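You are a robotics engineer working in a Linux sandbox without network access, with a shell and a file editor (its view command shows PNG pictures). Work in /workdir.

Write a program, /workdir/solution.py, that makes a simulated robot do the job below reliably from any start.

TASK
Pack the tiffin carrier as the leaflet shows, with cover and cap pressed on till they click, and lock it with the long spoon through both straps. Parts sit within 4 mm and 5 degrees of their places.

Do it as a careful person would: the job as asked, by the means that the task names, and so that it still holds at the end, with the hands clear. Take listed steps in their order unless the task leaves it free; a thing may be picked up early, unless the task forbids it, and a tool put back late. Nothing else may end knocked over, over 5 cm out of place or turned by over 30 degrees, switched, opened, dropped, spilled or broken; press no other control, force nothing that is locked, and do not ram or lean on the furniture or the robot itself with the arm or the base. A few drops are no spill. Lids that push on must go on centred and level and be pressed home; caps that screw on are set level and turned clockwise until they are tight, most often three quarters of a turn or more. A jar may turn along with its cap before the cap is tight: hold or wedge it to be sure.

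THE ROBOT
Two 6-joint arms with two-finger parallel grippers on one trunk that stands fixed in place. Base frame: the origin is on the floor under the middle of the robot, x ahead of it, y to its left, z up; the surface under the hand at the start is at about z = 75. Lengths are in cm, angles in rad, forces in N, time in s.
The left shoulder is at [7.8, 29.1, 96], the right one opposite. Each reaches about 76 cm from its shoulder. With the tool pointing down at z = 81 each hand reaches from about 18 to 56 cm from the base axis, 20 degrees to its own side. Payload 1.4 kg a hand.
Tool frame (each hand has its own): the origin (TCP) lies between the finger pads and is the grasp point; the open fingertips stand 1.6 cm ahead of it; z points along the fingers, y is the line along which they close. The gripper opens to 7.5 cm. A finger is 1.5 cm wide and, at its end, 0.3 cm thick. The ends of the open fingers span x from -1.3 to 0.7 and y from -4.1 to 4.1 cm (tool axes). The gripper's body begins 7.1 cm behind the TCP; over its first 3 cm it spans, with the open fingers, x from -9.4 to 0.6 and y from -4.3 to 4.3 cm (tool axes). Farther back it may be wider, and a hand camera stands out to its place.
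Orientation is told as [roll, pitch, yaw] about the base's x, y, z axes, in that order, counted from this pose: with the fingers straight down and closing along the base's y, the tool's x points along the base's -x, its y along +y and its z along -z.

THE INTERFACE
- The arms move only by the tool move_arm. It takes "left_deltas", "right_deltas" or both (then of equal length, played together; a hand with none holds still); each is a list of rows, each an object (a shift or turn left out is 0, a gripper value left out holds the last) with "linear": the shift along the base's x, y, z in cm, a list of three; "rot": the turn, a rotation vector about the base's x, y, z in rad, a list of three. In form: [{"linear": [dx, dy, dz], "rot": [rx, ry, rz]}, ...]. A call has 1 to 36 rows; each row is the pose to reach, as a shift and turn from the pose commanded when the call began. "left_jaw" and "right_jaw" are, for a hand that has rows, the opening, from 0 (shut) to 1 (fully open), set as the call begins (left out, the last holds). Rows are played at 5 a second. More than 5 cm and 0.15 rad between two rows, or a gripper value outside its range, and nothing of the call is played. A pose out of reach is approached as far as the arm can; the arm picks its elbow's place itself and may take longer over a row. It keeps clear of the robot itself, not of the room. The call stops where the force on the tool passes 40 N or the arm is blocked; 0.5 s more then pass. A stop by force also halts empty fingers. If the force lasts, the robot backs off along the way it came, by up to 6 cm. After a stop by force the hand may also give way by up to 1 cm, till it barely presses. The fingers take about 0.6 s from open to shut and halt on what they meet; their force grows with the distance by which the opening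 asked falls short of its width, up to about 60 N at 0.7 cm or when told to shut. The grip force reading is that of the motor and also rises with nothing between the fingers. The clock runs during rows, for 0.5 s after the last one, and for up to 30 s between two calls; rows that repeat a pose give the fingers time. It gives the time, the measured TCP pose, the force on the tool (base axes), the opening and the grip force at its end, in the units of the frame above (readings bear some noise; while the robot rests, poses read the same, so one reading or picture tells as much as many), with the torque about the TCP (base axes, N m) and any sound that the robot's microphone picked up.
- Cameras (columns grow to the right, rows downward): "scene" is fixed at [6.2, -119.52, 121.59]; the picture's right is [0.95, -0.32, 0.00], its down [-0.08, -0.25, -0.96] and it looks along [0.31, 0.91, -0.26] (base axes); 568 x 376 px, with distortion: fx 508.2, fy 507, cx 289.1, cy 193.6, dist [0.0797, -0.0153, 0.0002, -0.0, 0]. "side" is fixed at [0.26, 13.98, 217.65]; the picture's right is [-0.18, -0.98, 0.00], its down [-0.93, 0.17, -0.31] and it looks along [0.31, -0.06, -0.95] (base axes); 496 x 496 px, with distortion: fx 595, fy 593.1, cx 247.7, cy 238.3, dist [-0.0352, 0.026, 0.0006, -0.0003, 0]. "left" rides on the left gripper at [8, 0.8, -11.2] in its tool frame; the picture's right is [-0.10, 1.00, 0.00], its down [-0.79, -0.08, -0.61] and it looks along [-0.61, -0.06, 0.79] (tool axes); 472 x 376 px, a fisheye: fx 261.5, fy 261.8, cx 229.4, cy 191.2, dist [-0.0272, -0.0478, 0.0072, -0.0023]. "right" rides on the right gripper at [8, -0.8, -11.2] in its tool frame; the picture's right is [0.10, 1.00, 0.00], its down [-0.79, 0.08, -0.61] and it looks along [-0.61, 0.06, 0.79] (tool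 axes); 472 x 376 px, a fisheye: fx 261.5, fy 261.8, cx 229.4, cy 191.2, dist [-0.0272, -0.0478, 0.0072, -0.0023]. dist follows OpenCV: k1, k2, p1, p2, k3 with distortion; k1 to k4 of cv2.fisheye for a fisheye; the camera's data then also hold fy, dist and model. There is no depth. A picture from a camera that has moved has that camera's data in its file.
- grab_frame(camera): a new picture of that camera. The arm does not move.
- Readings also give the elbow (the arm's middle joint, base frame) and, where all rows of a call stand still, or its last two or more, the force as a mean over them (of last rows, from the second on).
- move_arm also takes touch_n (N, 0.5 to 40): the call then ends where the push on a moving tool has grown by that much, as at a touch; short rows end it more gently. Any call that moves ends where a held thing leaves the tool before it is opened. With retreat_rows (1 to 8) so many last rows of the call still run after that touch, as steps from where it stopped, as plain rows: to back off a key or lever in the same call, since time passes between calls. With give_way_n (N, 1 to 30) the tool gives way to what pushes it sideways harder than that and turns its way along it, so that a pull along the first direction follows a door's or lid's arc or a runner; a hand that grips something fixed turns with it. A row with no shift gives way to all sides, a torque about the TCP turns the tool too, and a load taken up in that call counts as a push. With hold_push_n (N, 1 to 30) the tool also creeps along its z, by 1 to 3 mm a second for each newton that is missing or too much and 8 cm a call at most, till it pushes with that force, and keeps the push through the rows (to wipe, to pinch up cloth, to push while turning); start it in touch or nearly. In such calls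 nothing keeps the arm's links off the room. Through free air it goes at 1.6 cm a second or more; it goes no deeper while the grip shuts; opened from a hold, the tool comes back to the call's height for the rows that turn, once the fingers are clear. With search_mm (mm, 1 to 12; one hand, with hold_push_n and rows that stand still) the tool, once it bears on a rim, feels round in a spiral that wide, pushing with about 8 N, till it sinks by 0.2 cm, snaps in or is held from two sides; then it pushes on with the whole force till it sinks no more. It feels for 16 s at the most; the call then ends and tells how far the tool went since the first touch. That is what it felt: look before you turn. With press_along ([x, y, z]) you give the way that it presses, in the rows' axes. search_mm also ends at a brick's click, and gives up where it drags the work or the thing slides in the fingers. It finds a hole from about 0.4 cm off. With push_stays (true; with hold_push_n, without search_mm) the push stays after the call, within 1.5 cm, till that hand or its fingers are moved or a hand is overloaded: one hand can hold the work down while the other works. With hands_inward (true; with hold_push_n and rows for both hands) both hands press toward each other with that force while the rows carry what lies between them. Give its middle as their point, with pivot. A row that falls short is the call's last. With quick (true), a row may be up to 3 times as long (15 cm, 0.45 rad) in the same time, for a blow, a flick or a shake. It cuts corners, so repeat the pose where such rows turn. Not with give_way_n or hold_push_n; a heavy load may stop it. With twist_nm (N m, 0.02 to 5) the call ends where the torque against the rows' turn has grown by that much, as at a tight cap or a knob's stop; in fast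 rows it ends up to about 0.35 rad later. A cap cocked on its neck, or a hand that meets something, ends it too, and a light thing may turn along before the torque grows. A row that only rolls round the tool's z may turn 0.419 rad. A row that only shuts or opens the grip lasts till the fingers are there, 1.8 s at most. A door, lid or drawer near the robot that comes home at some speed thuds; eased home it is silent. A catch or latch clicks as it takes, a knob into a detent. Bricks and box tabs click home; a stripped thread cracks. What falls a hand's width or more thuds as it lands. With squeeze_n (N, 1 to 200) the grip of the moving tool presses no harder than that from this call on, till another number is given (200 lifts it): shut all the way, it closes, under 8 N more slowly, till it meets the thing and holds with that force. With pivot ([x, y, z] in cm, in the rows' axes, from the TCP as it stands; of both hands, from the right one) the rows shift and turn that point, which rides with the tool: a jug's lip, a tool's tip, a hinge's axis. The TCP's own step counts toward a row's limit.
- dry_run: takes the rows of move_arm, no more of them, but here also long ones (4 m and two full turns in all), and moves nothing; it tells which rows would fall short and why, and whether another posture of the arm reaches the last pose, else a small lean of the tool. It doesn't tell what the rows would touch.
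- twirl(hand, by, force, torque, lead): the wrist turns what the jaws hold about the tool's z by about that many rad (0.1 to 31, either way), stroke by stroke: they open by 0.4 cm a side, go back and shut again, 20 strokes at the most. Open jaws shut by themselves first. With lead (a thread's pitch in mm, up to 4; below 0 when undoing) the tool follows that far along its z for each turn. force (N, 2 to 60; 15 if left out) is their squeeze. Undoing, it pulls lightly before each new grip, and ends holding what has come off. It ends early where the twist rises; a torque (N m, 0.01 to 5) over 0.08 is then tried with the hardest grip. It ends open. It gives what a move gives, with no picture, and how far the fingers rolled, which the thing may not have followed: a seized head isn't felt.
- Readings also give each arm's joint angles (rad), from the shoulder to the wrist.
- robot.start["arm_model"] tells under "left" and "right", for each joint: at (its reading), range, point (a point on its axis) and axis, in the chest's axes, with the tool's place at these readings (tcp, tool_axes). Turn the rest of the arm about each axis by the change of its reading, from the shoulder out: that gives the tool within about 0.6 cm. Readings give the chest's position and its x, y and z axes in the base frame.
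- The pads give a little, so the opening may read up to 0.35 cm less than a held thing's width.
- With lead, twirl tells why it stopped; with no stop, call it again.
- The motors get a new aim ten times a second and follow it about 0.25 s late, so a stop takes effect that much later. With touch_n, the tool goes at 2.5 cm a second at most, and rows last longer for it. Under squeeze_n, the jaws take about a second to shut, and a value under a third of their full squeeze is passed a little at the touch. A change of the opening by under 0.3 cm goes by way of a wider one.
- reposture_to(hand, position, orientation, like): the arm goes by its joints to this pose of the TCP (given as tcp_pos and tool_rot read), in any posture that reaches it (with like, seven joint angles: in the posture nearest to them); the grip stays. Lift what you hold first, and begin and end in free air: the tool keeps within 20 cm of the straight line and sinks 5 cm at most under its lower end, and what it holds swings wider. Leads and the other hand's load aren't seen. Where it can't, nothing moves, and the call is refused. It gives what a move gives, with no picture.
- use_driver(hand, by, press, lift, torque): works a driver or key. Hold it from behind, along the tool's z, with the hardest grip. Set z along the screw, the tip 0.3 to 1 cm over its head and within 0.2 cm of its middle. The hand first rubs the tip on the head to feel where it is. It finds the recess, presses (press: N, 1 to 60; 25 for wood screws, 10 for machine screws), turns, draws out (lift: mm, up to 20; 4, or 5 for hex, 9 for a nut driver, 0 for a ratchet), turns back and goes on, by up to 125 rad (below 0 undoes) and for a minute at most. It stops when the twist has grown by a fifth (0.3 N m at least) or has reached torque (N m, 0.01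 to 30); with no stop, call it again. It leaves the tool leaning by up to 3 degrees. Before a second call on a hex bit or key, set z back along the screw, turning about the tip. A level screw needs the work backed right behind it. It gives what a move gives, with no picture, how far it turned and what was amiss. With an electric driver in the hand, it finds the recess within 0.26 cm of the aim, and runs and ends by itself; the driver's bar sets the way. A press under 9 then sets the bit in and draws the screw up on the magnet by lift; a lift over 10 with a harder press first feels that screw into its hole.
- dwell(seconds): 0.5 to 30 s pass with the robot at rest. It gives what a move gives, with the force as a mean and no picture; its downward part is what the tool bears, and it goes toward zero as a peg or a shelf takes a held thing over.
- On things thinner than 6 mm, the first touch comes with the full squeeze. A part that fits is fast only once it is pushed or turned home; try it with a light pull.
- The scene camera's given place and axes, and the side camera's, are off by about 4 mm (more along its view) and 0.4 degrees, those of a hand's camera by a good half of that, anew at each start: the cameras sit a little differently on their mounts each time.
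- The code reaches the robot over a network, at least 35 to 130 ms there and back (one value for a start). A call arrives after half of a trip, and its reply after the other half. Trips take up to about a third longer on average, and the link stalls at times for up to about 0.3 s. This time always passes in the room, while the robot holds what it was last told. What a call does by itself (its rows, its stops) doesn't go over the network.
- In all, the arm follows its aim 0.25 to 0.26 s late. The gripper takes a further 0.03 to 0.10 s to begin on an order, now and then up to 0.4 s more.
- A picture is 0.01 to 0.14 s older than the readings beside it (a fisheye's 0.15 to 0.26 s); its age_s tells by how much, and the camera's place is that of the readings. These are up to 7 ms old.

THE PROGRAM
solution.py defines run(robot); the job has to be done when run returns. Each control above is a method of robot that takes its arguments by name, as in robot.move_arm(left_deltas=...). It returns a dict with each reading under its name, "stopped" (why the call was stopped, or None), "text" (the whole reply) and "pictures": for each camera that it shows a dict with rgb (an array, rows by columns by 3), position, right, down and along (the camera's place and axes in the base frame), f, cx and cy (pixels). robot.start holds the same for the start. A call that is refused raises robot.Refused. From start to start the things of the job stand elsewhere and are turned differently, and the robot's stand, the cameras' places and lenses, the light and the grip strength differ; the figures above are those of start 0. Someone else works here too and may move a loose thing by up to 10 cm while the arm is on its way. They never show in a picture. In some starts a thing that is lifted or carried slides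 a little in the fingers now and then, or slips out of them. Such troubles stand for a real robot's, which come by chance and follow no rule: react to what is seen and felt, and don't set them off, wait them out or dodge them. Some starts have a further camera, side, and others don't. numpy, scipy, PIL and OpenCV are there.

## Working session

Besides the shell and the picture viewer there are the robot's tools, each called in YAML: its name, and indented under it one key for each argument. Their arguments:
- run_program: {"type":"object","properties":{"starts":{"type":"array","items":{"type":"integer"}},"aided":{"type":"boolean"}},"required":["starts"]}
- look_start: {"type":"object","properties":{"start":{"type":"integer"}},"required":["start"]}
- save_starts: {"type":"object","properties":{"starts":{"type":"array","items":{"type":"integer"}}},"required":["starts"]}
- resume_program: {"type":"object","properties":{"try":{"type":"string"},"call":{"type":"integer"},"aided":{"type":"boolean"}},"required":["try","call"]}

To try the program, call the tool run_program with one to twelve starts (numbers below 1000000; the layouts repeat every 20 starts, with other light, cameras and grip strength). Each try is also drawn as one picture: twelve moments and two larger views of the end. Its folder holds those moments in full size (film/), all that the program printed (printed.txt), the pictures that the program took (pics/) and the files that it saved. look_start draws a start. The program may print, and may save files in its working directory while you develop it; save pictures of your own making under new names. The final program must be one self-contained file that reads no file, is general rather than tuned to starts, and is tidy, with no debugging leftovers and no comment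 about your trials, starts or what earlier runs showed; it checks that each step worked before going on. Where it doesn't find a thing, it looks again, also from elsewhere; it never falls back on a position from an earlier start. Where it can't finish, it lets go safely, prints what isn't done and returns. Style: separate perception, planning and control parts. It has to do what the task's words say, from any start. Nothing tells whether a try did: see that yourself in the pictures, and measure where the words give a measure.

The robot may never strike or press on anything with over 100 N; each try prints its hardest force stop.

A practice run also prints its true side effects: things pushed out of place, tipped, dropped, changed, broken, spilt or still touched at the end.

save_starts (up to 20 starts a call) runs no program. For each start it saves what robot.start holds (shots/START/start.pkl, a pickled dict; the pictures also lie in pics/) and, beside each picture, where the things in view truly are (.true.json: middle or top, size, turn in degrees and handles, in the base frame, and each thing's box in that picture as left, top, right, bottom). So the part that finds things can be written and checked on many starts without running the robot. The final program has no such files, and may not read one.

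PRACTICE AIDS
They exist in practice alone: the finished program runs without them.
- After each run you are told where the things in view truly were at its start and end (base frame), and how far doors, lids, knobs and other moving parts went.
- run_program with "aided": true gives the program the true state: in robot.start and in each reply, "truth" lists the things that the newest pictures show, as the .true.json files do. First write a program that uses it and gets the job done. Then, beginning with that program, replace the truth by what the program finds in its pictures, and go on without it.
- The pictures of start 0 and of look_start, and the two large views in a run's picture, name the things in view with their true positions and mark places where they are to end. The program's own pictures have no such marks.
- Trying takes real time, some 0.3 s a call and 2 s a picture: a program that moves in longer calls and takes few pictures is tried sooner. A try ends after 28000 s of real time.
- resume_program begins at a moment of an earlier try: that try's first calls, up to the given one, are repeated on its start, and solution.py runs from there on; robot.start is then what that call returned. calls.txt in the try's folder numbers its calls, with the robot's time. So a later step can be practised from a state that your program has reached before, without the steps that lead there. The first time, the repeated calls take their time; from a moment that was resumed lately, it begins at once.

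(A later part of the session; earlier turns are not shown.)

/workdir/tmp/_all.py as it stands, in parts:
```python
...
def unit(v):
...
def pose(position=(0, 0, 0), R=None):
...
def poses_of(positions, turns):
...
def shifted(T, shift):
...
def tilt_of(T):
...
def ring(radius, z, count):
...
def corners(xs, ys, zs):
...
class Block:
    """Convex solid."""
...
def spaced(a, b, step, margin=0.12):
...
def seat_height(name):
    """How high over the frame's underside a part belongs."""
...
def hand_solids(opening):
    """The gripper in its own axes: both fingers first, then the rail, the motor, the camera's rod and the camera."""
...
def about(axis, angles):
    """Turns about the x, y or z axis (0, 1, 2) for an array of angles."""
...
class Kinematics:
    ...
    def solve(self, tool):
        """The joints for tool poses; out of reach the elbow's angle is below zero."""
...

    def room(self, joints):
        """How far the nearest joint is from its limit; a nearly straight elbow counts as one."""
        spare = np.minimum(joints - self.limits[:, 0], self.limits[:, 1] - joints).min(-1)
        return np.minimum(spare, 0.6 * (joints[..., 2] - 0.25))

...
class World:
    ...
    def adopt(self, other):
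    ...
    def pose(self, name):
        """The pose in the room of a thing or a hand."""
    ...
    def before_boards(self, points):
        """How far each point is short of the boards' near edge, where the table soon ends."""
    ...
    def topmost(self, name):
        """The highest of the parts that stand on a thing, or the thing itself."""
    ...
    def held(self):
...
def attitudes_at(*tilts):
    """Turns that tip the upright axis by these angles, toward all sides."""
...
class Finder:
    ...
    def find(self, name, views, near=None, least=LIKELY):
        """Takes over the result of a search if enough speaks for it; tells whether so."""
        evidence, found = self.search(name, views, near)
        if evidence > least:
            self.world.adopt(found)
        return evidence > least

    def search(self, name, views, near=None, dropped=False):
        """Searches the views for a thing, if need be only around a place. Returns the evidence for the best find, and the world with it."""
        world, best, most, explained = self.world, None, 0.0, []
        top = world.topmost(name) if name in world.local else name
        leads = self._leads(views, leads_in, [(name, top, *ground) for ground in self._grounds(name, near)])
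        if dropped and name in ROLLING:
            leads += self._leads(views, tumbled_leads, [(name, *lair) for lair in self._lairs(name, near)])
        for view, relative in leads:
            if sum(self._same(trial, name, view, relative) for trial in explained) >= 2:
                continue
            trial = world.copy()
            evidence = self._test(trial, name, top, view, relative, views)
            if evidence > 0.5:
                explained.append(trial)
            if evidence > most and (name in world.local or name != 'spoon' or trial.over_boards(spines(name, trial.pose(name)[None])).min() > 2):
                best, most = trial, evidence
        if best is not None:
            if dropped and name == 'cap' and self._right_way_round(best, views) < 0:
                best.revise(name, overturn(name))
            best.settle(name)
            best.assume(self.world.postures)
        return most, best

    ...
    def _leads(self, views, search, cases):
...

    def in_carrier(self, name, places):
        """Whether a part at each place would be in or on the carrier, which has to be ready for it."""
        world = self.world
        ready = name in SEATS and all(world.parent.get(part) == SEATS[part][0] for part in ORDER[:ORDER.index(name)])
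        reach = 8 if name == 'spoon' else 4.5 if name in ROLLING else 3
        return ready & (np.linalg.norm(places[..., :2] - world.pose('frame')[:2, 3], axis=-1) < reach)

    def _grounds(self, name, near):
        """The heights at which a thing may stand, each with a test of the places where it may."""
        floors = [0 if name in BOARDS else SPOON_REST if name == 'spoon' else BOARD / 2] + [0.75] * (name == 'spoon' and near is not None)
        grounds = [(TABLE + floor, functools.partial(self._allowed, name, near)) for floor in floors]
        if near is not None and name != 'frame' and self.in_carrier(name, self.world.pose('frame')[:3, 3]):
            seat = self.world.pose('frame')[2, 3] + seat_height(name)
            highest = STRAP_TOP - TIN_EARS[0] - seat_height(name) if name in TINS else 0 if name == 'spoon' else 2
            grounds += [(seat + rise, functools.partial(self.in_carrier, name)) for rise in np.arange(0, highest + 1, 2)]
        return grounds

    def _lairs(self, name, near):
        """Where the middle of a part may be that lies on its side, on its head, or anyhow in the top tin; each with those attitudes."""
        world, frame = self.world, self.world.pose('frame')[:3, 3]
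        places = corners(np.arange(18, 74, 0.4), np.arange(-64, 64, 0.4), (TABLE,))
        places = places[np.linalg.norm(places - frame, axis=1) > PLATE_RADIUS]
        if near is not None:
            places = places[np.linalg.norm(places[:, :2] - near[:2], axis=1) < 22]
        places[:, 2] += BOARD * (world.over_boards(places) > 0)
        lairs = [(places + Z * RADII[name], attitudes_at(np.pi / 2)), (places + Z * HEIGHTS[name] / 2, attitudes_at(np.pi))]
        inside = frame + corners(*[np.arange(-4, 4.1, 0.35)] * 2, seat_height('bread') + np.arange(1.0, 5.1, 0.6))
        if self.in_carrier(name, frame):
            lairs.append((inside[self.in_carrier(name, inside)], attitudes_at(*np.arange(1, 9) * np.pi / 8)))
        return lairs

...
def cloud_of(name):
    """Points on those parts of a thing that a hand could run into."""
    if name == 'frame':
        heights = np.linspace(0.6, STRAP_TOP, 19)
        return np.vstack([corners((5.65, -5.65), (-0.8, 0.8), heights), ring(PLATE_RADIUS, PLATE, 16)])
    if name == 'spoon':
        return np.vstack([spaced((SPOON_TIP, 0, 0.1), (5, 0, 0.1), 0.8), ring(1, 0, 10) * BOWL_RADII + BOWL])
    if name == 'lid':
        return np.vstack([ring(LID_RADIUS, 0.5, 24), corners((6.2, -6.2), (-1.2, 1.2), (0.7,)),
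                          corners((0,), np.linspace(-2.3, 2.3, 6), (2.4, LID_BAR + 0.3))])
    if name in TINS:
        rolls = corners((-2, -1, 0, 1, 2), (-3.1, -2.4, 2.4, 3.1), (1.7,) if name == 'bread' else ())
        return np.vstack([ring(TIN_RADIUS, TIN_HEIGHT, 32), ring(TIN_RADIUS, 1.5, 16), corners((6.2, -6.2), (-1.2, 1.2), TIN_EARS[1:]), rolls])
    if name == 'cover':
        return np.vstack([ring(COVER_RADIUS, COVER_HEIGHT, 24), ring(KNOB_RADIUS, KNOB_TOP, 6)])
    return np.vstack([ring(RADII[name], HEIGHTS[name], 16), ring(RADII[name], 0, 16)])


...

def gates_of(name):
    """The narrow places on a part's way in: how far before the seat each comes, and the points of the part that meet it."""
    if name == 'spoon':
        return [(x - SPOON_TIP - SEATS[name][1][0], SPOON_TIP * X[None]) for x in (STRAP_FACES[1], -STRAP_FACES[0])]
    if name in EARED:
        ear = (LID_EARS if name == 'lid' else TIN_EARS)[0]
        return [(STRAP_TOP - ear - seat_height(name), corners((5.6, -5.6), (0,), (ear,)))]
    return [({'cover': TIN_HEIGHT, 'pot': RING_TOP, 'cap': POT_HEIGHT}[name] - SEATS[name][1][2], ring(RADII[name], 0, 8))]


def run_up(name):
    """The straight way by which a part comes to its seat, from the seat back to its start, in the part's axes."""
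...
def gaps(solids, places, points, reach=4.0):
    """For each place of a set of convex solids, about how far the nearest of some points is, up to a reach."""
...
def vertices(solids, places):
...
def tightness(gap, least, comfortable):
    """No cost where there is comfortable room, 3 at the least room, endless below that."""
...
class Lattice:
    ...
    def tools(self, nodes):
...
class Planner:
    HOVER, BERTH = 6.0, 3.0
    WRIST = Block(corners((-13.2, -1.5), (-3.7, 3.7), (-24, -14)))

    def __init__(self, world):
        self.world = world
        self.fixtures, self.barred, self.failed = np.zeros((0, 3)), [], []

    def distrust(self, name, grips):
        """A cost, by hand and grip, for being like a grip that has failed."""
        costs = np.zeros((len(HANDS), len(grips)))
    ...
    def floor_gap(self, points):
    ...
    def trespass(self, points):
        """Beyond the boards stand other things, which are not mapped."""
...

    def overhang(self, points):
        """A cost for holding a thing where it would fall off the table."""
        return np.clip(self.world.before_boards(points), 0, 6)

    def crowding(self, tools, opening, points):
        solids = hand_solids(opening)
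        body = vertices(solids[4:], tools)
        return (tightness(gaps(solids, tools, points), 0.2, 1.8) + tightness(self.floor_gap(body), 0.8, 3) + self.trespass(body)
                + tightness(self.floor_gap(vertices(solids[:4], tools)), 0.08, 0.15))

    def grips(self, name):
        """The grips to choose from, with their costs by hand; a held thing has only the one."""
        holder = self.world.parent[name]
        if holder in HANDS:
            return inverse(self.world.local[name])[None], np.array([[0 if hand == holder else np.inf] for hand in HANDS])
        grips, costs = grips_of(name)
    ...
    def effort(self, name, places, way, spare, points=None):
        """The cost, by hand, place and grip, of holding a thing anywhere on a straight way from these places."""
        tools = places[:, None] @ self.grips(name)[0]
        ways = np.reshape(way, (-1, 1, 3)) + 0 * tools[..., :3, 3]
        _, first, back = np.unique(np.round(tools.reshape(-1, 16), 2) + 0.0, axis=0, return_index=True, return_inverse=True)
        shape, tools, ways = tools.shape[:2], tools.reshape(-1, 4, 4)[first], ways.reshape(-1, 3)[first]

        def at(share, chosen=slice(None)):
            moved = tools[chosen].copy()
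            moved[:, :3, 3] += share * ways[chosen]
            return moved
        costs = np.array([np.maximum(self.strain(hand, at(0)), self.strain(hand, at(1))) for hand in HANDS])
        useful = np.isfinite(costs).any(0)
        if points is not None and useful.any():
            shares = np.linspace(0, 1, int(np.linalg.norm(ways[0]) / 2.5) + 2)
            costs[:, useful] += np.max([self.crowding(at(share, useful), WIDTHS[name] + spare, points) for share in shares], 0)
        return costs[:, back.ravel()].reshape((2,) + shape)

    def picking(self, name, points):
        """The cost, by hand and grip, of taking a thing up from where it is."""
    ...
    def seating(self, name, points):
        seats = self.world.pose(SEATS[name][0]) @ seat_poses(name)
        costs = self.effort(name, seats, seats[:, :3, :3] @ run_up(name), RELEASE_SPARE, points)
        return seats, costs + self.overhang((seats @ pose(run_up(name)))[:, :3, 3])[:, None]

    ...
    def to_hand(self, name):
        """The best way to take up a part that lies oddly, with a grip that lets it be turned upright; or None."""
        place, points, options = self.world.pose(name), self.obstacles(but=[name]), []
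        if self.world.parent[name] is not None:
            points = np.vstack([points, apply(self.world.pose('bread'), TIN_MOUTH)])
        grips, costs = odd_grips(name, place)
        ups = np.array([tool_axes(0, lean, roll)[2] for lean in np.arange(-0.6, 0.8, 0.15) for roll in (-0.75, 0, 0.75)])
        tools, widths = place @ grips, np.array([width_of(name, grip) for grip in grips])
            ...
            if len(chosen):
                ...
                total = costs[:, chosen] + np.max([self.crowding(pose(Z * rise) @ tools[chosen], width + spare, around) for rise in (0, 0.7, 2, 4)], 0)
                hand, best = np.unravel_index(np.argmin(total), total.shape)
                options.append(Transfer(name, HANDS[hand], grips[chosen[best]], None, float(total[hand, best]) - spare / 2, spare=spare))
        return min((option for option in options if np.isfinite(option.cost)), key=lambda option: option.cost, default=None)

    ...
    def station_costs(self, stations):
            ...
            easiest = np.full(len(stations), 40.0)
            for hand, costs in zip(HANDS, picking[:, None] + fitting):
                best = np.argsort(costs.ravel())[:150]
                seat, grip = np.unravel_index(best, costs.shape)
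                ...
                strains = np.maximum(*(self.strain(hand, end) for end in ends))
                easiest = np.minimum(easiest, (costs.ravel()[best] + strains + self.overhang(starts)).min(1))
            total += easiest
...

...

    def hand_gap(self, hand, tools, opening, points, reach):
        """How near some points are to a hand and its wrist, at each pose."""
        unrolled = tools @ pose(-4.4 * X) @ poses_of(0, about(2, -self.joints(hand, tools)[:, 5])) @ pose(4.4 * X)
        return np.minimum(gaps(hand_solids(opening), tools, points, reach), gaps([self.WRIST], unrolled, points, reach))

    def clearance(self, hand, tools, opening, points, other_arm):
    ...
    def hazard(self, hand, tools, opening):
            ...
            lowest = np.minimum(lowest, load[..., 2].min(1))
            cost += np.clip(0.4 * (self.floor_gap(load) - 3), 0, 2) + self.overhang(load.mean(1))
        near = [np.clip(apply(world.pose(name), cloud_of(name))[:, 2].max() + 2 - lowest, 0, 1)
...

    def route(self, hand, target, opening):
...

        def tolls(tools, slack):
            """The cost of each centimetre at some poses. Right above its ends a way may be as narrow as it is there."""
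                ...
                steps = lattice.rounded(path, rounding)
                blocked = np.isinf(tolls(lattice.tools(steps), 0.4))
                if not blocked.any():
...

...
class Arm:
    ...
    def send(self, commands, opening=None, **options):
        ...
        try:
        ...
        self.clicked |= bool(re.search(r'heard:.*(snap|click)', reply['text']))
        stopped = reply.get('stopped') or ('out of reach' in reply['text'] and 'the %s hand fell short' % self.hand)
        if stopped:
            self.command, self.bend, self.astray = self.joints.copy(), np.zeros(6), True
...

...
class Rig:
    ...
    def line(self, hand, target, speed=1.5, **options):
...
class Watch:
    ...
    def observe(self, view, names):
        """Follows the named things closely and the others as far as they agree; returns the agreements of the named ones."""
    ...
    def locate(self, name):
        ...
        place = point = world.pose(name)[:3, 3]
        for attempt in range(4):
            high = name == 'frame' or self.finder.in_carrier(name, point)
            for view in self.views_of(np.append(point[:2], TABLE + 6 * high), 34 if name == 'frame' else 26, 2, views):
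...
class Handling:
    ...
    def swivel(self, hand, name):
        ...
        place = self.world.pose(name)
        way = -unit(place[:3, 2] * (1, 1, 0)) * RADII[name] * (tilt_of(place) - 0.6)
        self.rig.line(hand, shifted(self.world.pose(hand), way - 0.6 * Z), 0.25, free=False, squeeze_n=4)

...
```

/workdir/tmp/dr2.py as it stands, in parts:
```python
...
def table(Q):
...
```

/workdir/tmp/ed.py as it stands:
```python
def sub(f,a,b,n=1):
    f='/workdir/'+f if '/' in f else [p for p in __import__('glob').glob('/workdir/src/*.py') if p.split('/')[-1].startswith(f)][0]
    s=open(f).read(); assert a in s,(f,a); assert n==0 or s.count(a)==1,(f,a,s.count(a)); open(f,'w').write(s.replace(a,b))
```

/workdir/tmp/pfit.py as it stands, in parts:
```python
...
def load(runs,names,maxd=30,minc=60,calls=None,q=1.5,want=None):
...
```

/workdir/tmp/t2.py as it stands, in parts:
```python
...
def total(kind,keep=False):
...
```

```bash
cd /workdir/tmp; export OMP_NUM_THREADS=1 OPENBLAS_NUM_THREADS=1; cat > e.py <<'F'
from ed import sub
# spoon hull, rounded routes
sub('h_',"return np.vstack([spaced((SPOON_TIP, 0, 0.1), (5, 0, 0.1), 0.8), ring(1, 0, 10) * BOWL_RADII + BOWL])",
 "return np.vstack([spaced((-8, 0, 0.1), (5, 0, 0.1), 0.8), corners((SPOON_TIP,), (-0.3, 0.3), (0.1,)), ring(1, 0, 10) * BOWL_RADII + BOWL])")
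sub('i_',"blocked = np.isinf(tolls(lattice.tools(steps), 0.4))","blocked = np.isinf(tolls(lattice.tools(steps), 0.55))")
# wrist
sub('e_','''    def room(self, joints):''','''    def wrist(self, tool):
        """For tool poses, those of the last link before the wrist's swing, with its origin in the wrist."""
        joints = self.solve(tool)
        return tool @ pose(-self.links[5]) @ poses_of(0, about(2, -joints[..., 5]) @ about(0, -joints[..., 4]))

    def room(self, joints):''')
sub('i_',"WRIST = Block(corners((-13.2, -1.5), (-3.7, 3.7), (-24, -14)))","WRIST = Block(corners((-8.8, 2.9), (-3.7, 3.7), (-10, 2.6)))")
sub('i_','''    def hand_gap(self, hand, tools, opening, points, reach):
        """How near some points are to a hand and its wrist, at each pose."""
        unrolled = tools @ pose(-4.4 * X) @ poses_of(0, about(2, -self.joints(hand, tools)[:, 5])) @ pose(4.4 * X)
        return np.minimum(gaps(hand_solids(opening), tools, points, reach), gaps([self.WRIST], unrolled, points, reach))
''','''    def wrist_gap(self, hand, tools, points, reach=4.0):
        return gaps([self.WRIST], self.world.kinematics[hand].wrist(tools), points, reach)

    def hand_gap(self, hand, tools, opening, points, reach):
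        """How near some points are to a hand and its wrist, at each pose."""
        return np.minimum(gaps(hand_solids(opening), tools, points, reach), self.wrist_gap(hand, tools, points, reach))
''')
sub('i_','''    def crowding(self, tools, opening, points):
        solids = hand_solids(opening)
        body = vertices(solids[4:], tools)
        return (tightness(gaps(solids, tools, points), 0.2, 1.8) + tightness(self.floor_gap(body), 0.8, 3) + self.trespass(body)
                + tightness(self.floor_gap(vertices(solids[:4], tools)), 0.08, 0.15))
''','''    def crowding(self, tools, opening, points):
        """A cost, by pose, for the gripper being close to some points or to the table."""
        solids = hand_solids(opening)
        body = vertices(solids[4:], tools)
        return (tightness(gaps(solids, tools, points), 0.2, 1.8) + tightness(self.floor_gap(body), 0.8, 3) + self.trespass(body)
                + tightness(self.floor_gap(vertices(solids[:4], tools)), 0.08, 0.15))

    def brushing(self, tools, points):
        """The same, by hand and pose, for the wrist."""
        return np.array([tightness(self.wrist_gap(hand, tools, points), 1.0, 3.5) for hand in HANDS])
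''')
sub('i_',"            costs[:, useful] += np.max([self.crowding(at(share, useful), WIDTHS[name] + spare, points) for share in shares], 0)\n",
"            costs[:, useful] += np.max([self.crowding(at(share, useful), WIDTHS[name] + spare, points) for share in shares], 0)\n            costs[:, useful] += self.brushing(at(0, useful), points)\n")
sub('i_',"                hand, best = np.unravel_index(np.argmin(total), total.shape)\n","                total += self.brushing(tools[chosen], points)\n                hand, best = np.unravel_index(np.argmin(total), total.shape)\n")
sub('k_',"""        stopped = reply.get('stopped') or ('out of reach' in reply['text'] and 'the %s hand fell short' % self.hand)
""","""        complaint = re.search(r'out of reach|leant on something', reply['text'])
        stopped = reply.get('stopped') or (complaint and 'the %s arm: %s' % (self.hand, complaint.group()))
""")
# spoon side, edge
sub('h_','''def gates_of(name):''','''def awkwardness(name, seats):
    """A cost, by hand and seat, for feeding the spoon in from another side than the hand's own, where the other hand can't watch."""
    return 3 * (name == 'spoon') * np.square(1 - np.multiply.outer((1, -1), seats[..., 1, 0]))


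def gates_of(name):''')
sub('i_',"        return seats, costs + self.overhang((seats @ pose(run_up(name)))[:, :3, 3])[:, None]",
 "        return seats, costs + (self.overhang((seats @ pose(run_up(name)))[:, :3, 3]) + awkwardness(name, seats))[..., None]")
sub('i_','''            for hand, costs in zip(HANDS, picking[:, None] + fitting):
''','''            for hand, costs, awkward in zip(HANDS, picking[:, None] + fitting, awkwardness(name, stations[:, None] @ seats)):
''')
sub('i_',"(costs.ravel()[best] + strains + self.overhang(starts)).min(1))","(costs.ravel()[best] + strains + awkward[:, seat] + self.overhang(starts)).min(1))")
sub('i_','''    def overhang(self, points):
        """A cost for holding a thing where it would fall off the table."""
        return np.clip(self.world.before_boards(points), 0, 6)
''','''    def overhang(self, points, care=0.1):
        """A cost for holding a thing where it would fall off the table, and with some care for where it might bounce off."""
        short = self.world.before_boards(points)
        return np.clip(short, 0, 6) + care * np.clip(short + 0.7 * (points[..., 2] - TABLE - 2), 0, 10)
''')
sub('i_',"+ self.overhang(load.mean(1))","+ self.overhang(load.mean(1), 0.6)")
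# search
sub('g_','''    def search(self, name, views, near=None, dropped=False):
        """Searches the views for a thing, if need be only around a place. Returns the evidence for the best find, and the world with it."""
        world, best, most, explained = self.world, None, 0.0, []
        top = world.topmost(name) if name in world.local else name
        leads = self._leads(views, leads_in, [(name, top, *ground) for ground in self._grounds(name, near)])
        if dropped and name in ROLLING:
            leads += self._leads(views, tumbled_leads, [(name, *lair) for lair in self._lairs(name, near)])
''','''    def search(self, name, views, near=None, dropped=False):
        """Searches the views for a thing, if need be only around a place. Returns the evidence for the best find, and the world with it."""
        world, best, most, explained = self.world, None, 0.0, []
        top = world.topmost(name) if name in world.local else name
        inside = dropped and self.in_carrier(name, world.pose(name)[:3, 3], 7)
        leads = self._leads(views, leads_in, [(name, top, *ground) for ground in self._grounds(name, near, inside)])
        if dropped and name in ROLLING:
            leads += self._leads(views, tumbled_leads, [(name, *lair) for lair in self._lairs(name, near, inside)])
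''')
sub('g_','''    def in_carrier(self, name, places):
        """Whether a part at each place would be in or on the carrier, which has to be ready for it."""''','''    def in_carrier(self, name, places, margin=0):
        """Whether a part at each place would be in or on the carrier, which has to be ready for it."""''')
sub('g_',"world.pose('frame')[:2, 3], axis=-1) < reach)","world.pose('frame')[:2, 3], axis=-1) < reach + margin)")
sub('g_',"def _grounds(self, name, near):","def _grounds(self, name, near, inside):")
sub('g_',"        if near is not None and name != 'frame' and self.in_carrier(name, self.world.pose('frame')[:3, 3]):\n","        if inside:\n")
sub('g_',"def _lairs(self, name, near):","def _lairs(self, name, near, inside):")
sub('g_','''        inside = frame + corners(*[np.arange(-4, 4.1, 0.35)] * 2, seat_height('bread') + np.arange(1.0, 5.1, 0.6))
        if self.in_carrier(name, frame):
            lairs.append((inside[self.in_carrier(name, inside)], attitudes_at(*np.arange(1, 9) * np.pi / 8)))
''','''        if inside:
            places = frame + corners(*[np.arange(-4, 4.1, 0.35)] * 2, seat_height('bread') + np.arange(1.0, 5.1, 0.6))
            lairs.append((places[self.in_carrier(name, places)], attitudes_at(*np.arange(1, 9) * np.pi / 8)))
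''')
sub('m_','''        for attempt in range(4):
            high = name == 'frame' or self.finder.in_carrier(name, point)''','''        for attempt in range(6):
            high = name == 'frame' or self.finder.in_carrier(name, point)''')
sub('m_','''                        world.adopt(found)
                        self.observe(view, [name])
                        return True
            if attempt == 1 and not world.held():''','''                        world.adopt(found)
                        return True
                    if evidence > LIKELY and np.linalg.norm((found.pose(name)[:3, 3] - point)[:2]) > 5:
                        break
            if attempt == 2 and not world.held():''')
sub('o_',"way = -unit(place[:3, 2] * (1, 1, 0)) * RADII[name] * (tilt_of(place) - 0.6)\n        self.rig.line(hand, shifted(self.world.pose(hand), way - 0.6 * Z)","way = -unit(place[:3, 2] * (1, 1, 0)) * RADII[name] * (tilt_of(place) - 0.4)\n        self.rig.line(hand, shifted(self.world.pose(hand), way - 1.3 * Z)")
F
python e.py; python w5.py 034_start40 378 | tail -3; python w5.py 034_start59 386 | tail -3; python s7.py | cut -c1-150; grep -h "out of reach" ../runs/03*/calls.log | cut -c1-330 | head -3
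```

```text
spoon right 7.317274859065846 True start [ 47.83 -28.98  79.43] target [23.23  7.97 88.91]
end gaps [1.79 1.95]
True
spoon right 0.6161120058502205 True start [ 36.81 -20.3   79.9 ] target [ 36.33 -21.78  89.39]
end gaps [0.53 1.98]
True
   search frame 0.29 (array([57.9 ,  0.01, 75.  ]), array([0., 0., 1.]))
030_start42 near 0.29 [57.9   0.01 75.  ] [0. 0. 1.] was [54.54  4.07 75.01] 2.9s
   search frame 0.29 (array([57.9 ,  0.01, 75.  ]), array([0., 0., 1.]))
030_start42 all  0.29 [57.9   0.01 75.  ] [0. 0. 1.] was [54.54  4.07 75.01] 5.8s
   search frame 0.31 (array([35.79, 15.67, 75.01]), array([-0.  , -0.01,  1.  ]))
030_start42 near 0.31 [35.79 15.67 75.01] [-0.   -0.01  1.  ] was [39.34  5.28 75.46] 2.6s
   search frame 0.31 (array([35.79, 15.67, 75.01]), array([-0.  , -0.01,  1.  ]))
030_start42 all  0.31 [35.79 15.67 75.01] [-0.   -0.01  1.  ] was [39.34  5.28 75.46] 5.2s
   search frame 0.40 (array([ 39.97, -11.74,  75.65]), array([0., 0., 1.]))
030_start42 near 0.40 [ 39.97 -11.74  75.65] [0. 0. 1.] was [39.34  5.28 75.46] 5.6s
   search frame 0.23 (array([ 40.44, -14.36,  75.76]), array([ 0., -0.,  1.]))
030_start42 all  0.23 [ 40.44 -14.36  75.76] [ 0. -0.  1.] was [39.34  5.28 75.46] 11.2s
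   search cap 1.51 (array([49.44, 43.64, 75.87]), array([-0.,  0., -1.]))
030_start51 near 1.51 [49.44 43.64 75.87] [-0.  0. -1.] was [49.38 34.56 75.  ] 1.8s
   search cap 1.51 (array([49.44, 43.64, 75.87]), array([-0.,  0., -1.]))
030_start51 all  1.51 [49.44 43.64 75.87] [-0.  0. -1.] was [49.38 34.56 75.  ] 4.4s
   search cap 1.06 (array([37.4 , -6.12, 85.94]), array([ 0.15, -0.95, -0.28]))
027_start25 near 1.06 [37.4  -6.12 85.94] [ 0.15 -0.95 -0.28] was [37.03 -3.18 75.  ] 3.1s
   search cap 1.06 (array([37.4 , -6.12, 85.94]), array([ 0.15, -0.95, -0.28]))
027_start25 all  1.06 [37.4  -6.12 85.94] [ 0.15 -0.95 -0.28] was [37.03 -3.18 75.  ] 7.2s
   search cap 0.80 (array([ 41.68, -14.94,  86.  ]), array([ 0.03, -0.4 ,  0.91]))
027_start30 near 0.80 [ 41.68 -14.94  86.  ] [ 0.03 -0.4   0.91] was [ 41.81 -13.41  75.  ] 3.4s
   search cap 0.80 (array([ 41.68, -14.94,  86.  ]), array([ 0.03, -0.4 ,  0.91]))
027_start30 all  0.80 [ 41.68 -14.94  86.  ] [ 0.03 -0.4   0.91] was [ 41.81 -13.41  75.  ] 7.9s
   search cap 1.00 (array([ 43.58, -13.45,  86.13]), array([ 0.65, -0.69, -0.32]))
027_start30 near 1.00 [ 43.58 -13.45  86.13] [ 0.65 -0.69 -0.32] was [ 41.63 -15.06  86.04] 3.1s
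   search cap 1.00 (array([ 43.58, -13.45,  86.13]), array([ 0.65, -0.69, -0.32]))
027_start30 all  1.00 [ 43.58 -13.45  86.13] [ 0.65 -0.69 -0.32] was [ 41.63 -15.06  86.04] 7.2s
   search pot 1.20 (array([60.49, 15.45, 76.78]), array([-0.97, -0.25, -0.  ]))
025_start24 near 1.20 [60.49 15.45 76.78] [-0.97 -0.25 -0.  ] was [53.33 30.69 75.  ] 2.3s
   search pot 1.20 (array([60.49, 15.45, 76.78]), array([-0.97, -0.25, -0.  ]))
025_start24 all  1.20 [60.49 15.45 76.78] [-0.97 -0.25 -0.  ] was [53.33 30.69 75.  ] 5.1s
[('carrier frame', [48.0, 5.4, 82.6]), ('dal tin', [41.9, 23.4, 77.8]), ('rice tin', [39.6, -10.8, 77.8]), ('bread tin', [40.2, 48.0, 77.8]), ('pickle
392 move r 20  [42.27, -1.93, 94.13] [-1.6, -1.4, 0.2] 3.89 [0.63 0.79 0.85 1.53 1.74 1.81] ['right hand out of reach, approached as far as the arm can: row 16 (row 16: joint 4 at its end (1 is at the shoulder); short by 0.4 cm and 0.0 rad)']
318 move l 11  [23.81, 19.86, 102.68] [0.5, -1.2, 0.5] 1.5 [ 0.39 -0.08  1.72  1.52  1.55  0.5 ] ['left hand out of reach, approached as far as the arm can: row 9 (row 9: joint 4 at its end (1 is at the shoulder); short by 0.5 cm and 0.017 rad)']
563 move l 11  [24.02, 19.77, 102.74] [1.2, -1.3, 0.1] 1.5 [ 0.39 -0.07  1.71  1.53  1.55  0.5 ] ['left hand out of reach, approached as far as the arm can: row 9 (row 9: joint 4 at its end (1 is at the shoulder); short by 0.5 cm and 0.017 rad)']
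```

```bash
cd /workdir/tmp; cat > ctx.sh <<'F'
#!/bin/bash
# ctx.sh RUN PATTERN BEFORE [AFTER] [MAX]
grep -m${5:-1} -B$3 -A${4:-0} "$2" /workdir/runs/$1/calls.log | sed -E 's/ board[12] [0-9./]+//g; s/ sd \[[^]]*\]//; s/ +/ /g' | cut -c1-${W:-150}
F
chmod +x ctx.sh; ./ctx.sh 034_start45 "does not go in" 75 | grep -v " move " ; echo; ./ctx.sh 034_start42 "fell short" 8
```

```text
302 look l pot 0.93/46/0 bread 0.88/163/1 frame 0.83/153/3 cap 0.91/87/0 dal 0.63/115/3 rice 0.78/115/1 spoon 0.82/88/1
 pot [ 0.16 0.02 0.31 -0.32 -0.99 0.75] 
304 look l pot 0.93/59/0 bread 0.86/166/1 frame 0.74/176/1 cap 0.92/85/0 dal 0.58/116/2 rice 0.79/114/1 spoon 0.82/87/1
 pot [-0.25 0.26 1.01 0.26 -0.05 0.42] 
308 look l pot 0.94/58/0 bread 0.87/166/1 frame 0.83/165/1 cap 0.93/85/0 dal 0.60/117/2 rice 0.77/115/1 spoon 0.82/86/0
 pot [-0.21 0.08 0.93 -0.83 0.51 1.28] 
314 look l pot 0.93/58/0 bread 0.87/163/0 frame 0.82/174/2 cap 0.93/85/0 dal 0.61/116/2 rice 0.79/114/1 spoon 0.85/88/0
 pot [-0.22 -0.07 1.06 -1.78 -0.11 1.88] 
316 look l pot 0.93/58/0 bread 0.88/167/2 frame 0.83/172/1 cap 0.93/85/0 dal 0.59/116/2 rice 0.78/115/0 spoon 0.84/87/0
 pot [-0.19 0.08 1.05 -1.06 0.02 1.38] 
318 look l pot 0.91/43/0 bread 0.84/157/1 frame 0.82/148/0 cap 0.93/86/0 dal 0.63/116/2 rice 0.79/115/0 spoon 0.82/88/0
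 pot [-0.07 0.02 0.28 0.4 -0.03 -0.48] 
320 look l pot 0.93/57/0 bread 0.87/158/2 frame 0.83/165/4 cap 0.94/85/0 dal 0.61/117/2 rice 0.78/114/1 spoon 0.81/91/0
 pot [-0.16 -0.18 1.06 -0.18 0.33 0.09] 
322 look l pot 0.94/57/0 bread 0.89/164/0 frame 0.83/172/2 cap 0.93/85/0 dal 0.62/116/2 rice 0.79/114/0 spoon 0.82/91/1
 pot [-0.09 -0.04 1.22 0.65 -0.02 0.07] 
325 look l pot 0.93/54/0 bread 0.90/160/1 frame 0.82/162/1 cap 0.92/85/0 dal 0.61/116/3 rice 0.80/114/0 spoon 0.82/88/0
 pot [-0.12 -0.12 0.99 0.33 0.08 1.4 ] 
328 look l pot 0.93/57/0 bread 0.87/161/1 frame 0.81/168/1 cap 0.93/85/0 dal 0.63/116/2 rice 0.79/121/1 spoon 0.83/89/1
 pot [-0.1 -0.12 1.09 0.41 0.08 1.24] 
330 look l pot 0.92/43/0 bread 0.87/163/1 frame 0.80/144/1 cap 0.92/86/0 dal 0.63/116/2 rice 0.80/114/0 spoon 0.83/88/0
 pot [ 0.08 -0.01 0.29 0.25 -0.51 0.14] 
332 look l pot 0.91/51/0 bread 0.87/163/1 frame 0.80/157/2 cap 0.93/85/0 dal 0.60/116/3 rice 0.77/124/1 spoon 0.79/87/0
 pot [-0.39 0.05 0.73 0.03 1.19 -0.27] 
335 look l pot 0.94/57/0 bread 0.88/167/1 frame 0.81/174/0 cap 0.95/85/0 dal 0.60/118/2 rice 0.77/114/0 spoon 0.83/93/0
 pot [-0.17 -0.03 1.23 -0.85 -0.12 -0.63] 
339 look l pot 0.94/57/0 bread 0.86/165/1 frame 0.84/157/0 cap 0.92/85/0 dal 0.62/116/3 rice 0.77/114/0 spoon 0.85/85/0
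 pot [-0.26 -0.06 0.92 -1.24 0.1 2.87] 
342 look l pot 0.94/57/0 bread 0.87/167/2 frame 0.81/166/0 cap 0.94/85/0 dal 0.61/116/3 rice 0.76/115/0 spoon 0.84/86/0
 pot [-0.18 0.05 0.97 -0.7 0.07 2.15] 
344 look l pot 0.92/44/0 bread 0.84/159/0 frame 0.79/149/1 cap 0.92/86/0 dal 0.59/116/2 rice 0.78/115/0 spoon 0.78/87/0
 pot [-0.09 0.08 0.28 0.47 -0.14 0.37] 
346 look l pot 0.92/53/0 bread 0.89/158/1 frame 0.80/163/2 cap 0.93/85/0 dal 0.58/118/2 rice 0.77/114/0 spoon 0.83/90/1
 pot [-0.17 -0.16 0.95 -0.11 0.42 -0.04] 
349 look l pot 0.94/57/0 bread 0.87/161/2 frame 0.81/167/3 cap 0.93/85/0 dal 0.61/115/2 rice 0.79/113/1 spoon 0.79/93/1
 pot [-0.11 -0.18 1.13 0.02 0.05 -0.11] 
351 look l pot 0.91/52/0 bread 0.89/161/1 frame 0.81/161/1 cap 0.92/85/0 dal 0.59/117/3 rice 0.79/114/0 spoon 0.81/91/0
 pot [-0.17 -0.17 0.93 0.19 0.84 -1.11] 
353 look l pot 0.90/52/0 bread 0.88/163/0 frame 0.80/162/1 cap 0.95/86/0 dal 0.62/118/3 rice 0.78/114/0 spoon 0.83/90/1
 pot [-0.18 -0.09 0.92 0.69 0.8 -0.53] 
355 look l pot 0.93/43/0 bread 0.87/163/1 frame 0.82/144/1 cap 0.90/86/0 dal 0.64/116/2 rice 0.78/115/0 spoon 0.80/91/1
 pot [ 0.09 -0.15 0.4 -0.35 -0.58 0.04] 
!! TROUBLE the pot does not go in

386 move r 8 [42.31, -1.94, 89.12] [0.2, 0.0, -0.1] 2.89 
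387 look l spoon 0.87/82/0 lid 0.83/127/0 frame 0.84/134/1 dal 0.50/96/0 rice 0.92/128/0 bread 0.82/109/0
388 look r spoon 0.94/33/0 lid 0.96/75/1 frame 0.90/38/1
 spoon [ 0.03 -0.02 -0.07 0.19 -0.44 0.05] ('tip', array([ 0.03, -0.03, -0.11]))
389 move r 4 {'squeeze_n': 200, 'right_jaw': 0.5186666666666667} [42.34, -1.92, 89.12] [-1.2, 0.4, -0.9] 3.89 
390 look l spoon 0.89/87/1 lid 0.84/127/0 frame 0.85/136/0 dal 0.48/96/0 rice 0.93/128/0 bread 0.80/109/0
391 look r spoon 0.95/46/6 lid 0.95/75/1 frame 0.90/38/1
392 move r 20 [42.27, -1.93, 94.13] [-1.6, -1.4, 0.2] 3.89 [0.63 0.79 0.85 1.53 1.74 1.81] ['right hand out of reach, approached as far as the arm can
!! TROUBLE the right hand fell short
```

```bash
cd /workdir/tmp; awk '/== pick pot/{f=1} /== seated pot/{print; f=0} f' ../runs/034_start45/calls.log | grep -v " look " | sed -E 's/ sd \[[^]]*\]//; s/ +/ /g' | cut -c1-110 | awk '/ move /{m=$0; next} / pot \[/{ if ($0 ~ / 0\.[0-4][0-9]? +[-0-9.]+ +[-0-9.]+ +[-0-9.]+ *\]/ ) {print m; print}; next} {print}' | head -70; S=420 C=3 Z=3 python zoom.py 034_start45:318:pot,bread 034_start45:330:pot,bread 034_start45:344:pot,bread
```

```text
== pick pot left -0.3 ('odd', 2.0, 3.6, array([-0., 0., -1.]))
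 sunk [-0.11 0.13 0.34 -0. -0. 0. ]
 held [ 0.04 -0.2 0.57 0.02 -0. 0. ]
[ck 280]
289 move l 12 [38.33, -4.04, 86.32] [0.9, 0.2, 6.2] 3.44 
 pot [ 0.09 -0.06 0.34 -1.46 0.08 -0.58] 
301 move l 14 [38.57, -3.83, 86.4] [0.1, -1.4, 0.8] 3.44 
 pot [ 0.16 0.02 0.31 -0.32 -0.99 0.75] 
317 move l 13 [38.21, -3.88, 86.3] [-0.5, -0.8, 4.8] 3.44 
 pot [-0.07 0.02 0.28 0.4 -0.03 -0.48] 
329 move l 13 [38.43, -3.85, 86.33] [0.6, -1.8, 4.9] 3.44 
 pot [ 0.08 -0.01 0.29 0.25 -0.51 0.14] 
343 move l 14 [38.21, -3.84, 86.34] [1.0, -1.9, 3.5] 3.44 
 pot [-0.09 0.08 0.28 0.47 -0.14 0.37] 
354 move l 13 [38.32, -3.94, 86.46] [0.1, -0.5, 4.1] 3.44 
 pot [ 0.09 -0.15 0.4 -0.35 -0.58 0.04] 
!! TROUBLE the pot does not go in
[ck 355]
375 move l 12 [38.38, -4.02, 86.3] [0.0, 0.1, 4.8] 3.44 
 pot [ 0.15 0.04 0.31 -0.34 -0.5 0.17] 
384 move l 12 [38.21, -4.03, 86.33] [1.4, -0.1, 4.0] 3.44 
 pot [ 0.04 -0.02 0.31 0.65 -0.06 -0.21] 
399 move l 13 [38.15, -3.9, 86.31] [0.8, -0.9, 5.5] 3.44 
 pot [-0.08 0.02 0.29 0.13 -0.37 0.09] 
406 move l 13 [38.23, -3.95, 86.42] [0.1, -1.2, 6.4] 3.44 
 pot [ 0.04 -0.22 0.41 0.09 -0.36 -0.84] 
422 move l 13 [38.37, -3.79, 86.32] [0.8, -0.4, 2.7] 3.44 
 pot [-0.03 0.22 0.31 0.02 -0.25 -0.17] 
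437 move l 13 [38.29, -3.93, 86.46] [1.0, -0.4, 3.5] 3.44 
 pot [ 0.05 -0.17 0.43 -0.43 -0.07 -0.45] 
!! TROUBLE the pot does not go in
[ck 438]
[ck 451]
 search pot 1.28 (array([39.23, 14.4 , 75.76]), array([ 0., -0., 1.]))
== locate pot True [39.22 14.4 75.74] [ 0. -0. 1.]
== pick pot left 1.1 final
 sunk [ 0.07 -0.12 -0.03 0. -0. -0. ]
 held [-0.08 -0.1 0.03 -0.02 -0.01 -0. ]
[ck 470]
```

```bash
cd /workdir/tmp; cat > gt.sh <<'F'
#!/bin/bash
# gt.sh RUN NAME : compact story of a part
awk "/== pick $2/{f=1} f{print} /== seated $2/{f=0}" /workdir/runs/$1/calls.log | grep -v " look " | sed -E 's/ sd \[[^]]*\]//; s/ +/ /g' | cut -c1-${W:-130} | awk '/ (move|repo) /{m=$0; next} /^ [a-z]* \[/{ if ($1!="held" && $1!="sunk") {split(m,a,"[][]"); print a[1] "F[" a[4] "]" $0} else print; next} {print}'
F
chmod +x gt.sh; ./gt.sh 034_start57 cap | head -60
```

```text
== pick cap left 1.4 final
 sunk [ 0.05 0.13 0.14 -0. -0. -0. ]
 held [ 0.06 0.02 0.25 -0. 0.01 -0. ]
[ck 284]
287 move l 21 F[-2.4, 1.1, 0.2] cap [ 0.08 -0. 3.19 0.32 0.04 0.24] 
289 move l 12 F[1.0, 0.4, 0.0] cap [0.09 0.07 1.38 0.64 0.14 0.04] 
295 move l 6 F[0.0, 0.2, 0.4] cap [-0.06 0.02 0.95 -0.19 0.3 -1.2 ] 
301 move l 6 F[-0.9, 0.1, -0.1] cap [-0.05 0.1 1.15 0.64 0.07 -2.75] 
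303 move l 6 F[0.0, 0.5, -0.3] cap [ 0.09 0.07 1.18 0.36 -0.48 -3.79] 
305 move l 12 F[0.4, 0.9, 6.2] cap [ 0.17 0.23 0.64 1.04 -0.91 -0.53] 
307 move l 7 F[0.6, 0.1, 0.6] cap [-0.12 -0.12 0.97 -0.14 0.27 0.33] 
310 move l 6 F[-0.7, 0.0, 0.3] cap [-0.04 -0.07 1.28 5.82 -5.81 0.01] 
321 move l 6 F[-0.1, -0.8, 0.5] cap [-0.3 -0.29 0.7 1.42 1.52 1.38] 
325 move l 6 F[-0.6, 0.0, -1.0] cap [-0.08 -0.18 1.13 1.17 0.49 5.47] 
327 move l 18 F[1.5, -1.1, 1.8] cap [ 0.15 0.07 0.59 -0.48 0.23 0.69] 
329 move l 8 F[0.5, -0.5, -0.5] cap [-0.05 -0.14 1.1 -0.77 -0.04 0.14] 
333 move l 6 F[-0.2, -0.7, -0.6] cap [-0.28 -0.36 1.11 -0.2 1.64 -5.67] 
336 move l 6 F[0.9, 0.1, -1.5] cap [-0.29 -0.27 1.42 0.08 1.27 -3.56] 
339 move l 6 F[0.8, -1.4, -0.7] cap [-0.29 -0.26 1.43 -0.15 1.09 -2.13] 
341 move l 17 F[1.3, -0.7, 1.6] cap [-0.15 -0.15 0.61 0.42 -0.88 -0.08] 
343 move l 8 F[-1.8, 1.9, -0.5] cap [-0.09 -0.14 1.34 -0.14 -0.7 0.24] 
349 move l 6 F[0.2, 0.3, -0.3] cap [-0.07 -0.14 0.88 -0.93 0.16 1.84] 
356 move l 6 F[0.7, -0.8, 0.3] cap [-0.08 -0.12 1.02 -0.67 0.49 0.97] 
365 move l 6 F[-0.3, -0.5, 0.6] cap [-0.17 -0.12 1.29 -0.25 0.78 -0.22] 
367 move l 16 F[1.3, -0.5, 2.5] cap [ 0.01 -0.03 0.62 0.29 -0.53 0.28] 
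369 move l 6 F[0.1, -0.4, -0.4] cap [-0.07 -0.19 1.44 0.2 -0.58 -0.54] 
373 move l 6 F[-1.8, 0.4, 0.3] cap [-0.19 -0.04 0.86 -0.19 1.09 1.49] 
376 move l 6 F[-0.8, 1.2, 0.1] cap [-0.21 -0.12 1.13 -0.51 0.5 2.6 ] 
378 move l 16 F[1.6, -1.0, 1.8] cap [-0.03 0.05 0.61 1.26 -1.19 0.23] 
380 move l 9 F[-1.0, 1.3, -0.5] cap [-0.08 -0.14 1.19 0.17 0.12 -0.45] 
382 move l 6 F[-0.7, 0.2, -0.4] cap [-0.1 -0.21 1.23 -0.36 0.45 -0.84] 
384 move l 6 F[0.1, 0.5, 1.0] cap [-0.09 -0.17 1.26 -0.08 0.62 -2.6 ] 
387 move l 6 F[0.2, 0.4, 0.0] cap [-0.2 -0.07 0.95 0.26 1.7 -1.97] 
389 move l 16 F[0.9, -0.2, 1.5] cap [ 0.14 -0.04 0.63 0.66 -1.42 -0.44] 
!! TROUBLE the cap does not go in
[ck 390]
395 move l 6 F[-1.7, 1.0, 0.3] cap [ 0.11 0.01 3.24 -0.55 0.2 0.28] 
397 move l 14 F[1.0, -2.2, -0.6] cap [-0.14 0.19 1.2 0.2 0.09 0.35] 
401 move l 6 F[1.0, -0.1, 0.7] cap [-0.04 -0.01 1.09 -0.58 -0.9 -0.41] 
403 move l 10 F[-0.3, -0.1, 3.2] cap [ 0.22 0.21 0.06 0.73 -1.4 0.2 ] 
405 move l 6 F[-0.5, 0.2, 3.4] cap [ 0.24 0.23 0.03 1.41 -1.47 0.1 ] 
== seated cap [0.05 0.22 1.86] 0.013 [ 0.1 0. 10.7]
```

```bash
cd /workdir/tmp; ./gt.sh 034_start24 bread | head -50; ./ctx.sh 034_start59 "carrier is not" 14
```

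```text
== pick bread left 0.2 final
 sunk [ 0.12 -0.05 -0.05 -0. 0.01 0. ]
 held [-0.14 0.01 0.06 0. -0. 0. ]
[ck 211]
215 move l 25 F[-1.1, 0.7, -1.2] bread [ 0.24 0.07 7.74 -0.27 1.11 -0.65] 
217 move l 18 F[0.8, -1.1, -1.5] bread [ 0.1 0.04 4.43 0.35 0.71 -0.31] 
220 move l 6 F[1.6, -2.2, -0.3] bread [ 0.12 0.08 4.31 0.32 -0.01 0.41] 
224 move l 6 F[-0.2, -0.2, -1.8] bread [0.03 0.09 4.29 0.6 0.44 0.37] 
228 move l 6 F[0.1, -2.1, -1.8] bread [ 0.03 -0.01 4.28 0.1 0.4 0.35] 
230 move l 11 F[-1.3, -0.2, 3.7] bread [ 0.21 0.31 3.96 2.49 -0.34 0.09] 
232 move l 9 F[-1.4, 0.3, -1.3] bread [-0.03 -0.1 4.48 -0.24 0.15 -1.07] 
236 move l 6 F[0.4, 0.1, -0.8] bread [-0.09 -0.17 4.43 -1.41 -0.21 -0.17] 
239 move l 6 F[-0.4, 0.8, -1.9] bread [-0.12 -0.16 4.52 -1.54 -0.23 0.26] 
244 move l 6 F[-0.7, 0.5, -2.3] bread [-0.11 -0.09 4.59 -1.14 -0.13 -0.6 ] 
246 move l 18 F[0.9, 0.5, 0.9] bread [-0.11 0.15 3.86 2.54 0.84 0.85] 
248 move l 9 F[-0.7, 0.6, -2.1] bread [ 0.09 -0.15 4.49 -0.04 0.15 0.26] 
253 move l 6 F[0.4, -1.1, -1.7] bread [-0.01 -0.14 4.37 -0.03 -0.35 0.24] 
256 move l 6 F[0.1, 0.2, -1.4] bread [ 0.05 -0.1 4.42 0.27 -0.41 -1.44] 
258 move l 6 F[-1.6, -1.0, -2.1] bread [-0.03 -0.27 4.37 -0.54 -0.33 -0.22] 
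260 move l 13 F[0.8, 0.7, 2.2] bread [-0.07 0.16 3.91 2.42 0.18 0.22] 
262 move l 9 F[-0.9, -0.2, -2.0] bread [ 0.24 -0.4 4.26 -0.97 -0.09 -0.27] 
267 move l 6 F[0.1, 0.9, -0.5] bread [ 0.16 -0.23 4.6 -0.84 0.58 0.44] 
270 move l 6 F[1.1, -0.8, -1.6] bread [ 0.06 -0.32 4.33 -1.3 1.23 0.08] 
273 move l 6 F[0.2, -0.1, -1.2] bread [ 0.06 -0.34 4.33 -0.97 1.23 -0.88] 
275 move l 16 F[0.3, -1.2, 1.8] bread [ 0.28 -0.04 3.89 2.31 -0.14 -0.75] 
277 move l 10 F[-0.3, 1.1, -2.1] bread [-0.09 -0.12 4.38 -0.07 0.13 -0.11] 
284 move l 6 F[0.0, 0.3, -1.1] bread [-0.09 -0.12 4.43 -1.14 -0.89 0.6 ] 
287 move l 6 F[-0.8, -1.1, -1.2] bread [-0.2 -0.08 4.4 -1.04 -0.29 -0.09] 
294 move l 6 F[-0.6, 0.6, -1.9] bread [-0.24 -0.23 4.4 -1.41 -0.25 -0.58] 
296 move l 16 F[0.7, -1.0, 1.4] bread [-0.3 0.27 3.88 2.52 0. 1.31] 
298 move l 10 F[-0.5, 0.4, -2.1] bread [-0.07 -0.07 4.65 0.42 0.01 0.35] 
303 move l 6 F[-1.8, 0.3, -1.0] bread [ 0.12 -0.42 4.31 -1.96 0.07 -0.87] 
311 move l 6 F[0.1, -0.8, -1.9] bread [ 0.15 -0.04 4.41 0.21 -0.21 0.57] 
313 move l 6 F[0.0, 1.9, -0.9] bread [ 0.17 -0.29 4.4 -1.13 -0.31 1.35] 
315 move l 14 F[0.0, -1.3, 0.5] bread [ 0.2 -0. 3.81 1.41 -0.59 0.14] 
!! TROUBLE the bread does not go in
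[ck 316]
319 move r 4 {'right_jaw': 0.2} F[0.2, -0.3, 0.0] bread [-0.11 -0.06 7.84 1.19 -0.1 -0.04] 
321 move l 14 F[0.6, 0.4, -1.6] bread [-0.01 0.07 4.67 0.03 -0.34 0.87] 
323 move l 13 F[0.3, 1.5, 1.1] bread [ 0.17 0.12 3.49 0.52 -0.57 -1.15] 
325 move l 13 F[0.4, -0.3, -0.2] bread [ 0.14 0.1 0.75 0.09 -0.79 -1.21] 
327 move l 11 F[-0.8, 0.0, 3.3] bread [ 0.09 0.1 -0.04 0.02 -0.07 -1.11] 
== seated bread [-0.07 -0.04 8.38] 0.008 [0. 0. 8.4]
172 move l 10 [28.02, 39.9, 82.4] [-0.3, 0.4, -0.2] 2.34 
173 look l bread 0.78/210/3
174 move l 8 [27.92, 40.03, 81.25] [-0.5, -0.9, 0.7] 2.34 
175 move l 9 [27.99, 40.1, 80.26] [-0.5, -0.6, -0.1] 2.34 
 sunk [-0.01 0.04 -0.05 0. -0. -0. ]
176 move l 4 {'left_jaw': 0.0} [27.97, 40.08, 80.22] [-0.1, 0.1, 2.2] 0.32 
177 move l 12 [28.08, 40.1, 82.86] [1.2, 0.2, -2.6] 0.32 
178 look l bread 0.76/200/1
 held [ 0.09 -0.02 0.09 0.01 0. -0.02]
[ck 178]
180 move l 27 [29.49, 16.86, 88.45] [1.8, 0.5, -1.8] 0.27 
181 move l 27 [32.07, 1.8, 95.83] [0.2, -1.4, -1.0] 0.27 
182 look l bread 0.79/205/6 rice 0.77/89/7 frame* 0.61/76/4 dal 0.78/74/1
 bread [ 0.2 -0.04 7.73 -0.3 0.37 1.83] 
!! TROUBLE the carrier is not where it was
```

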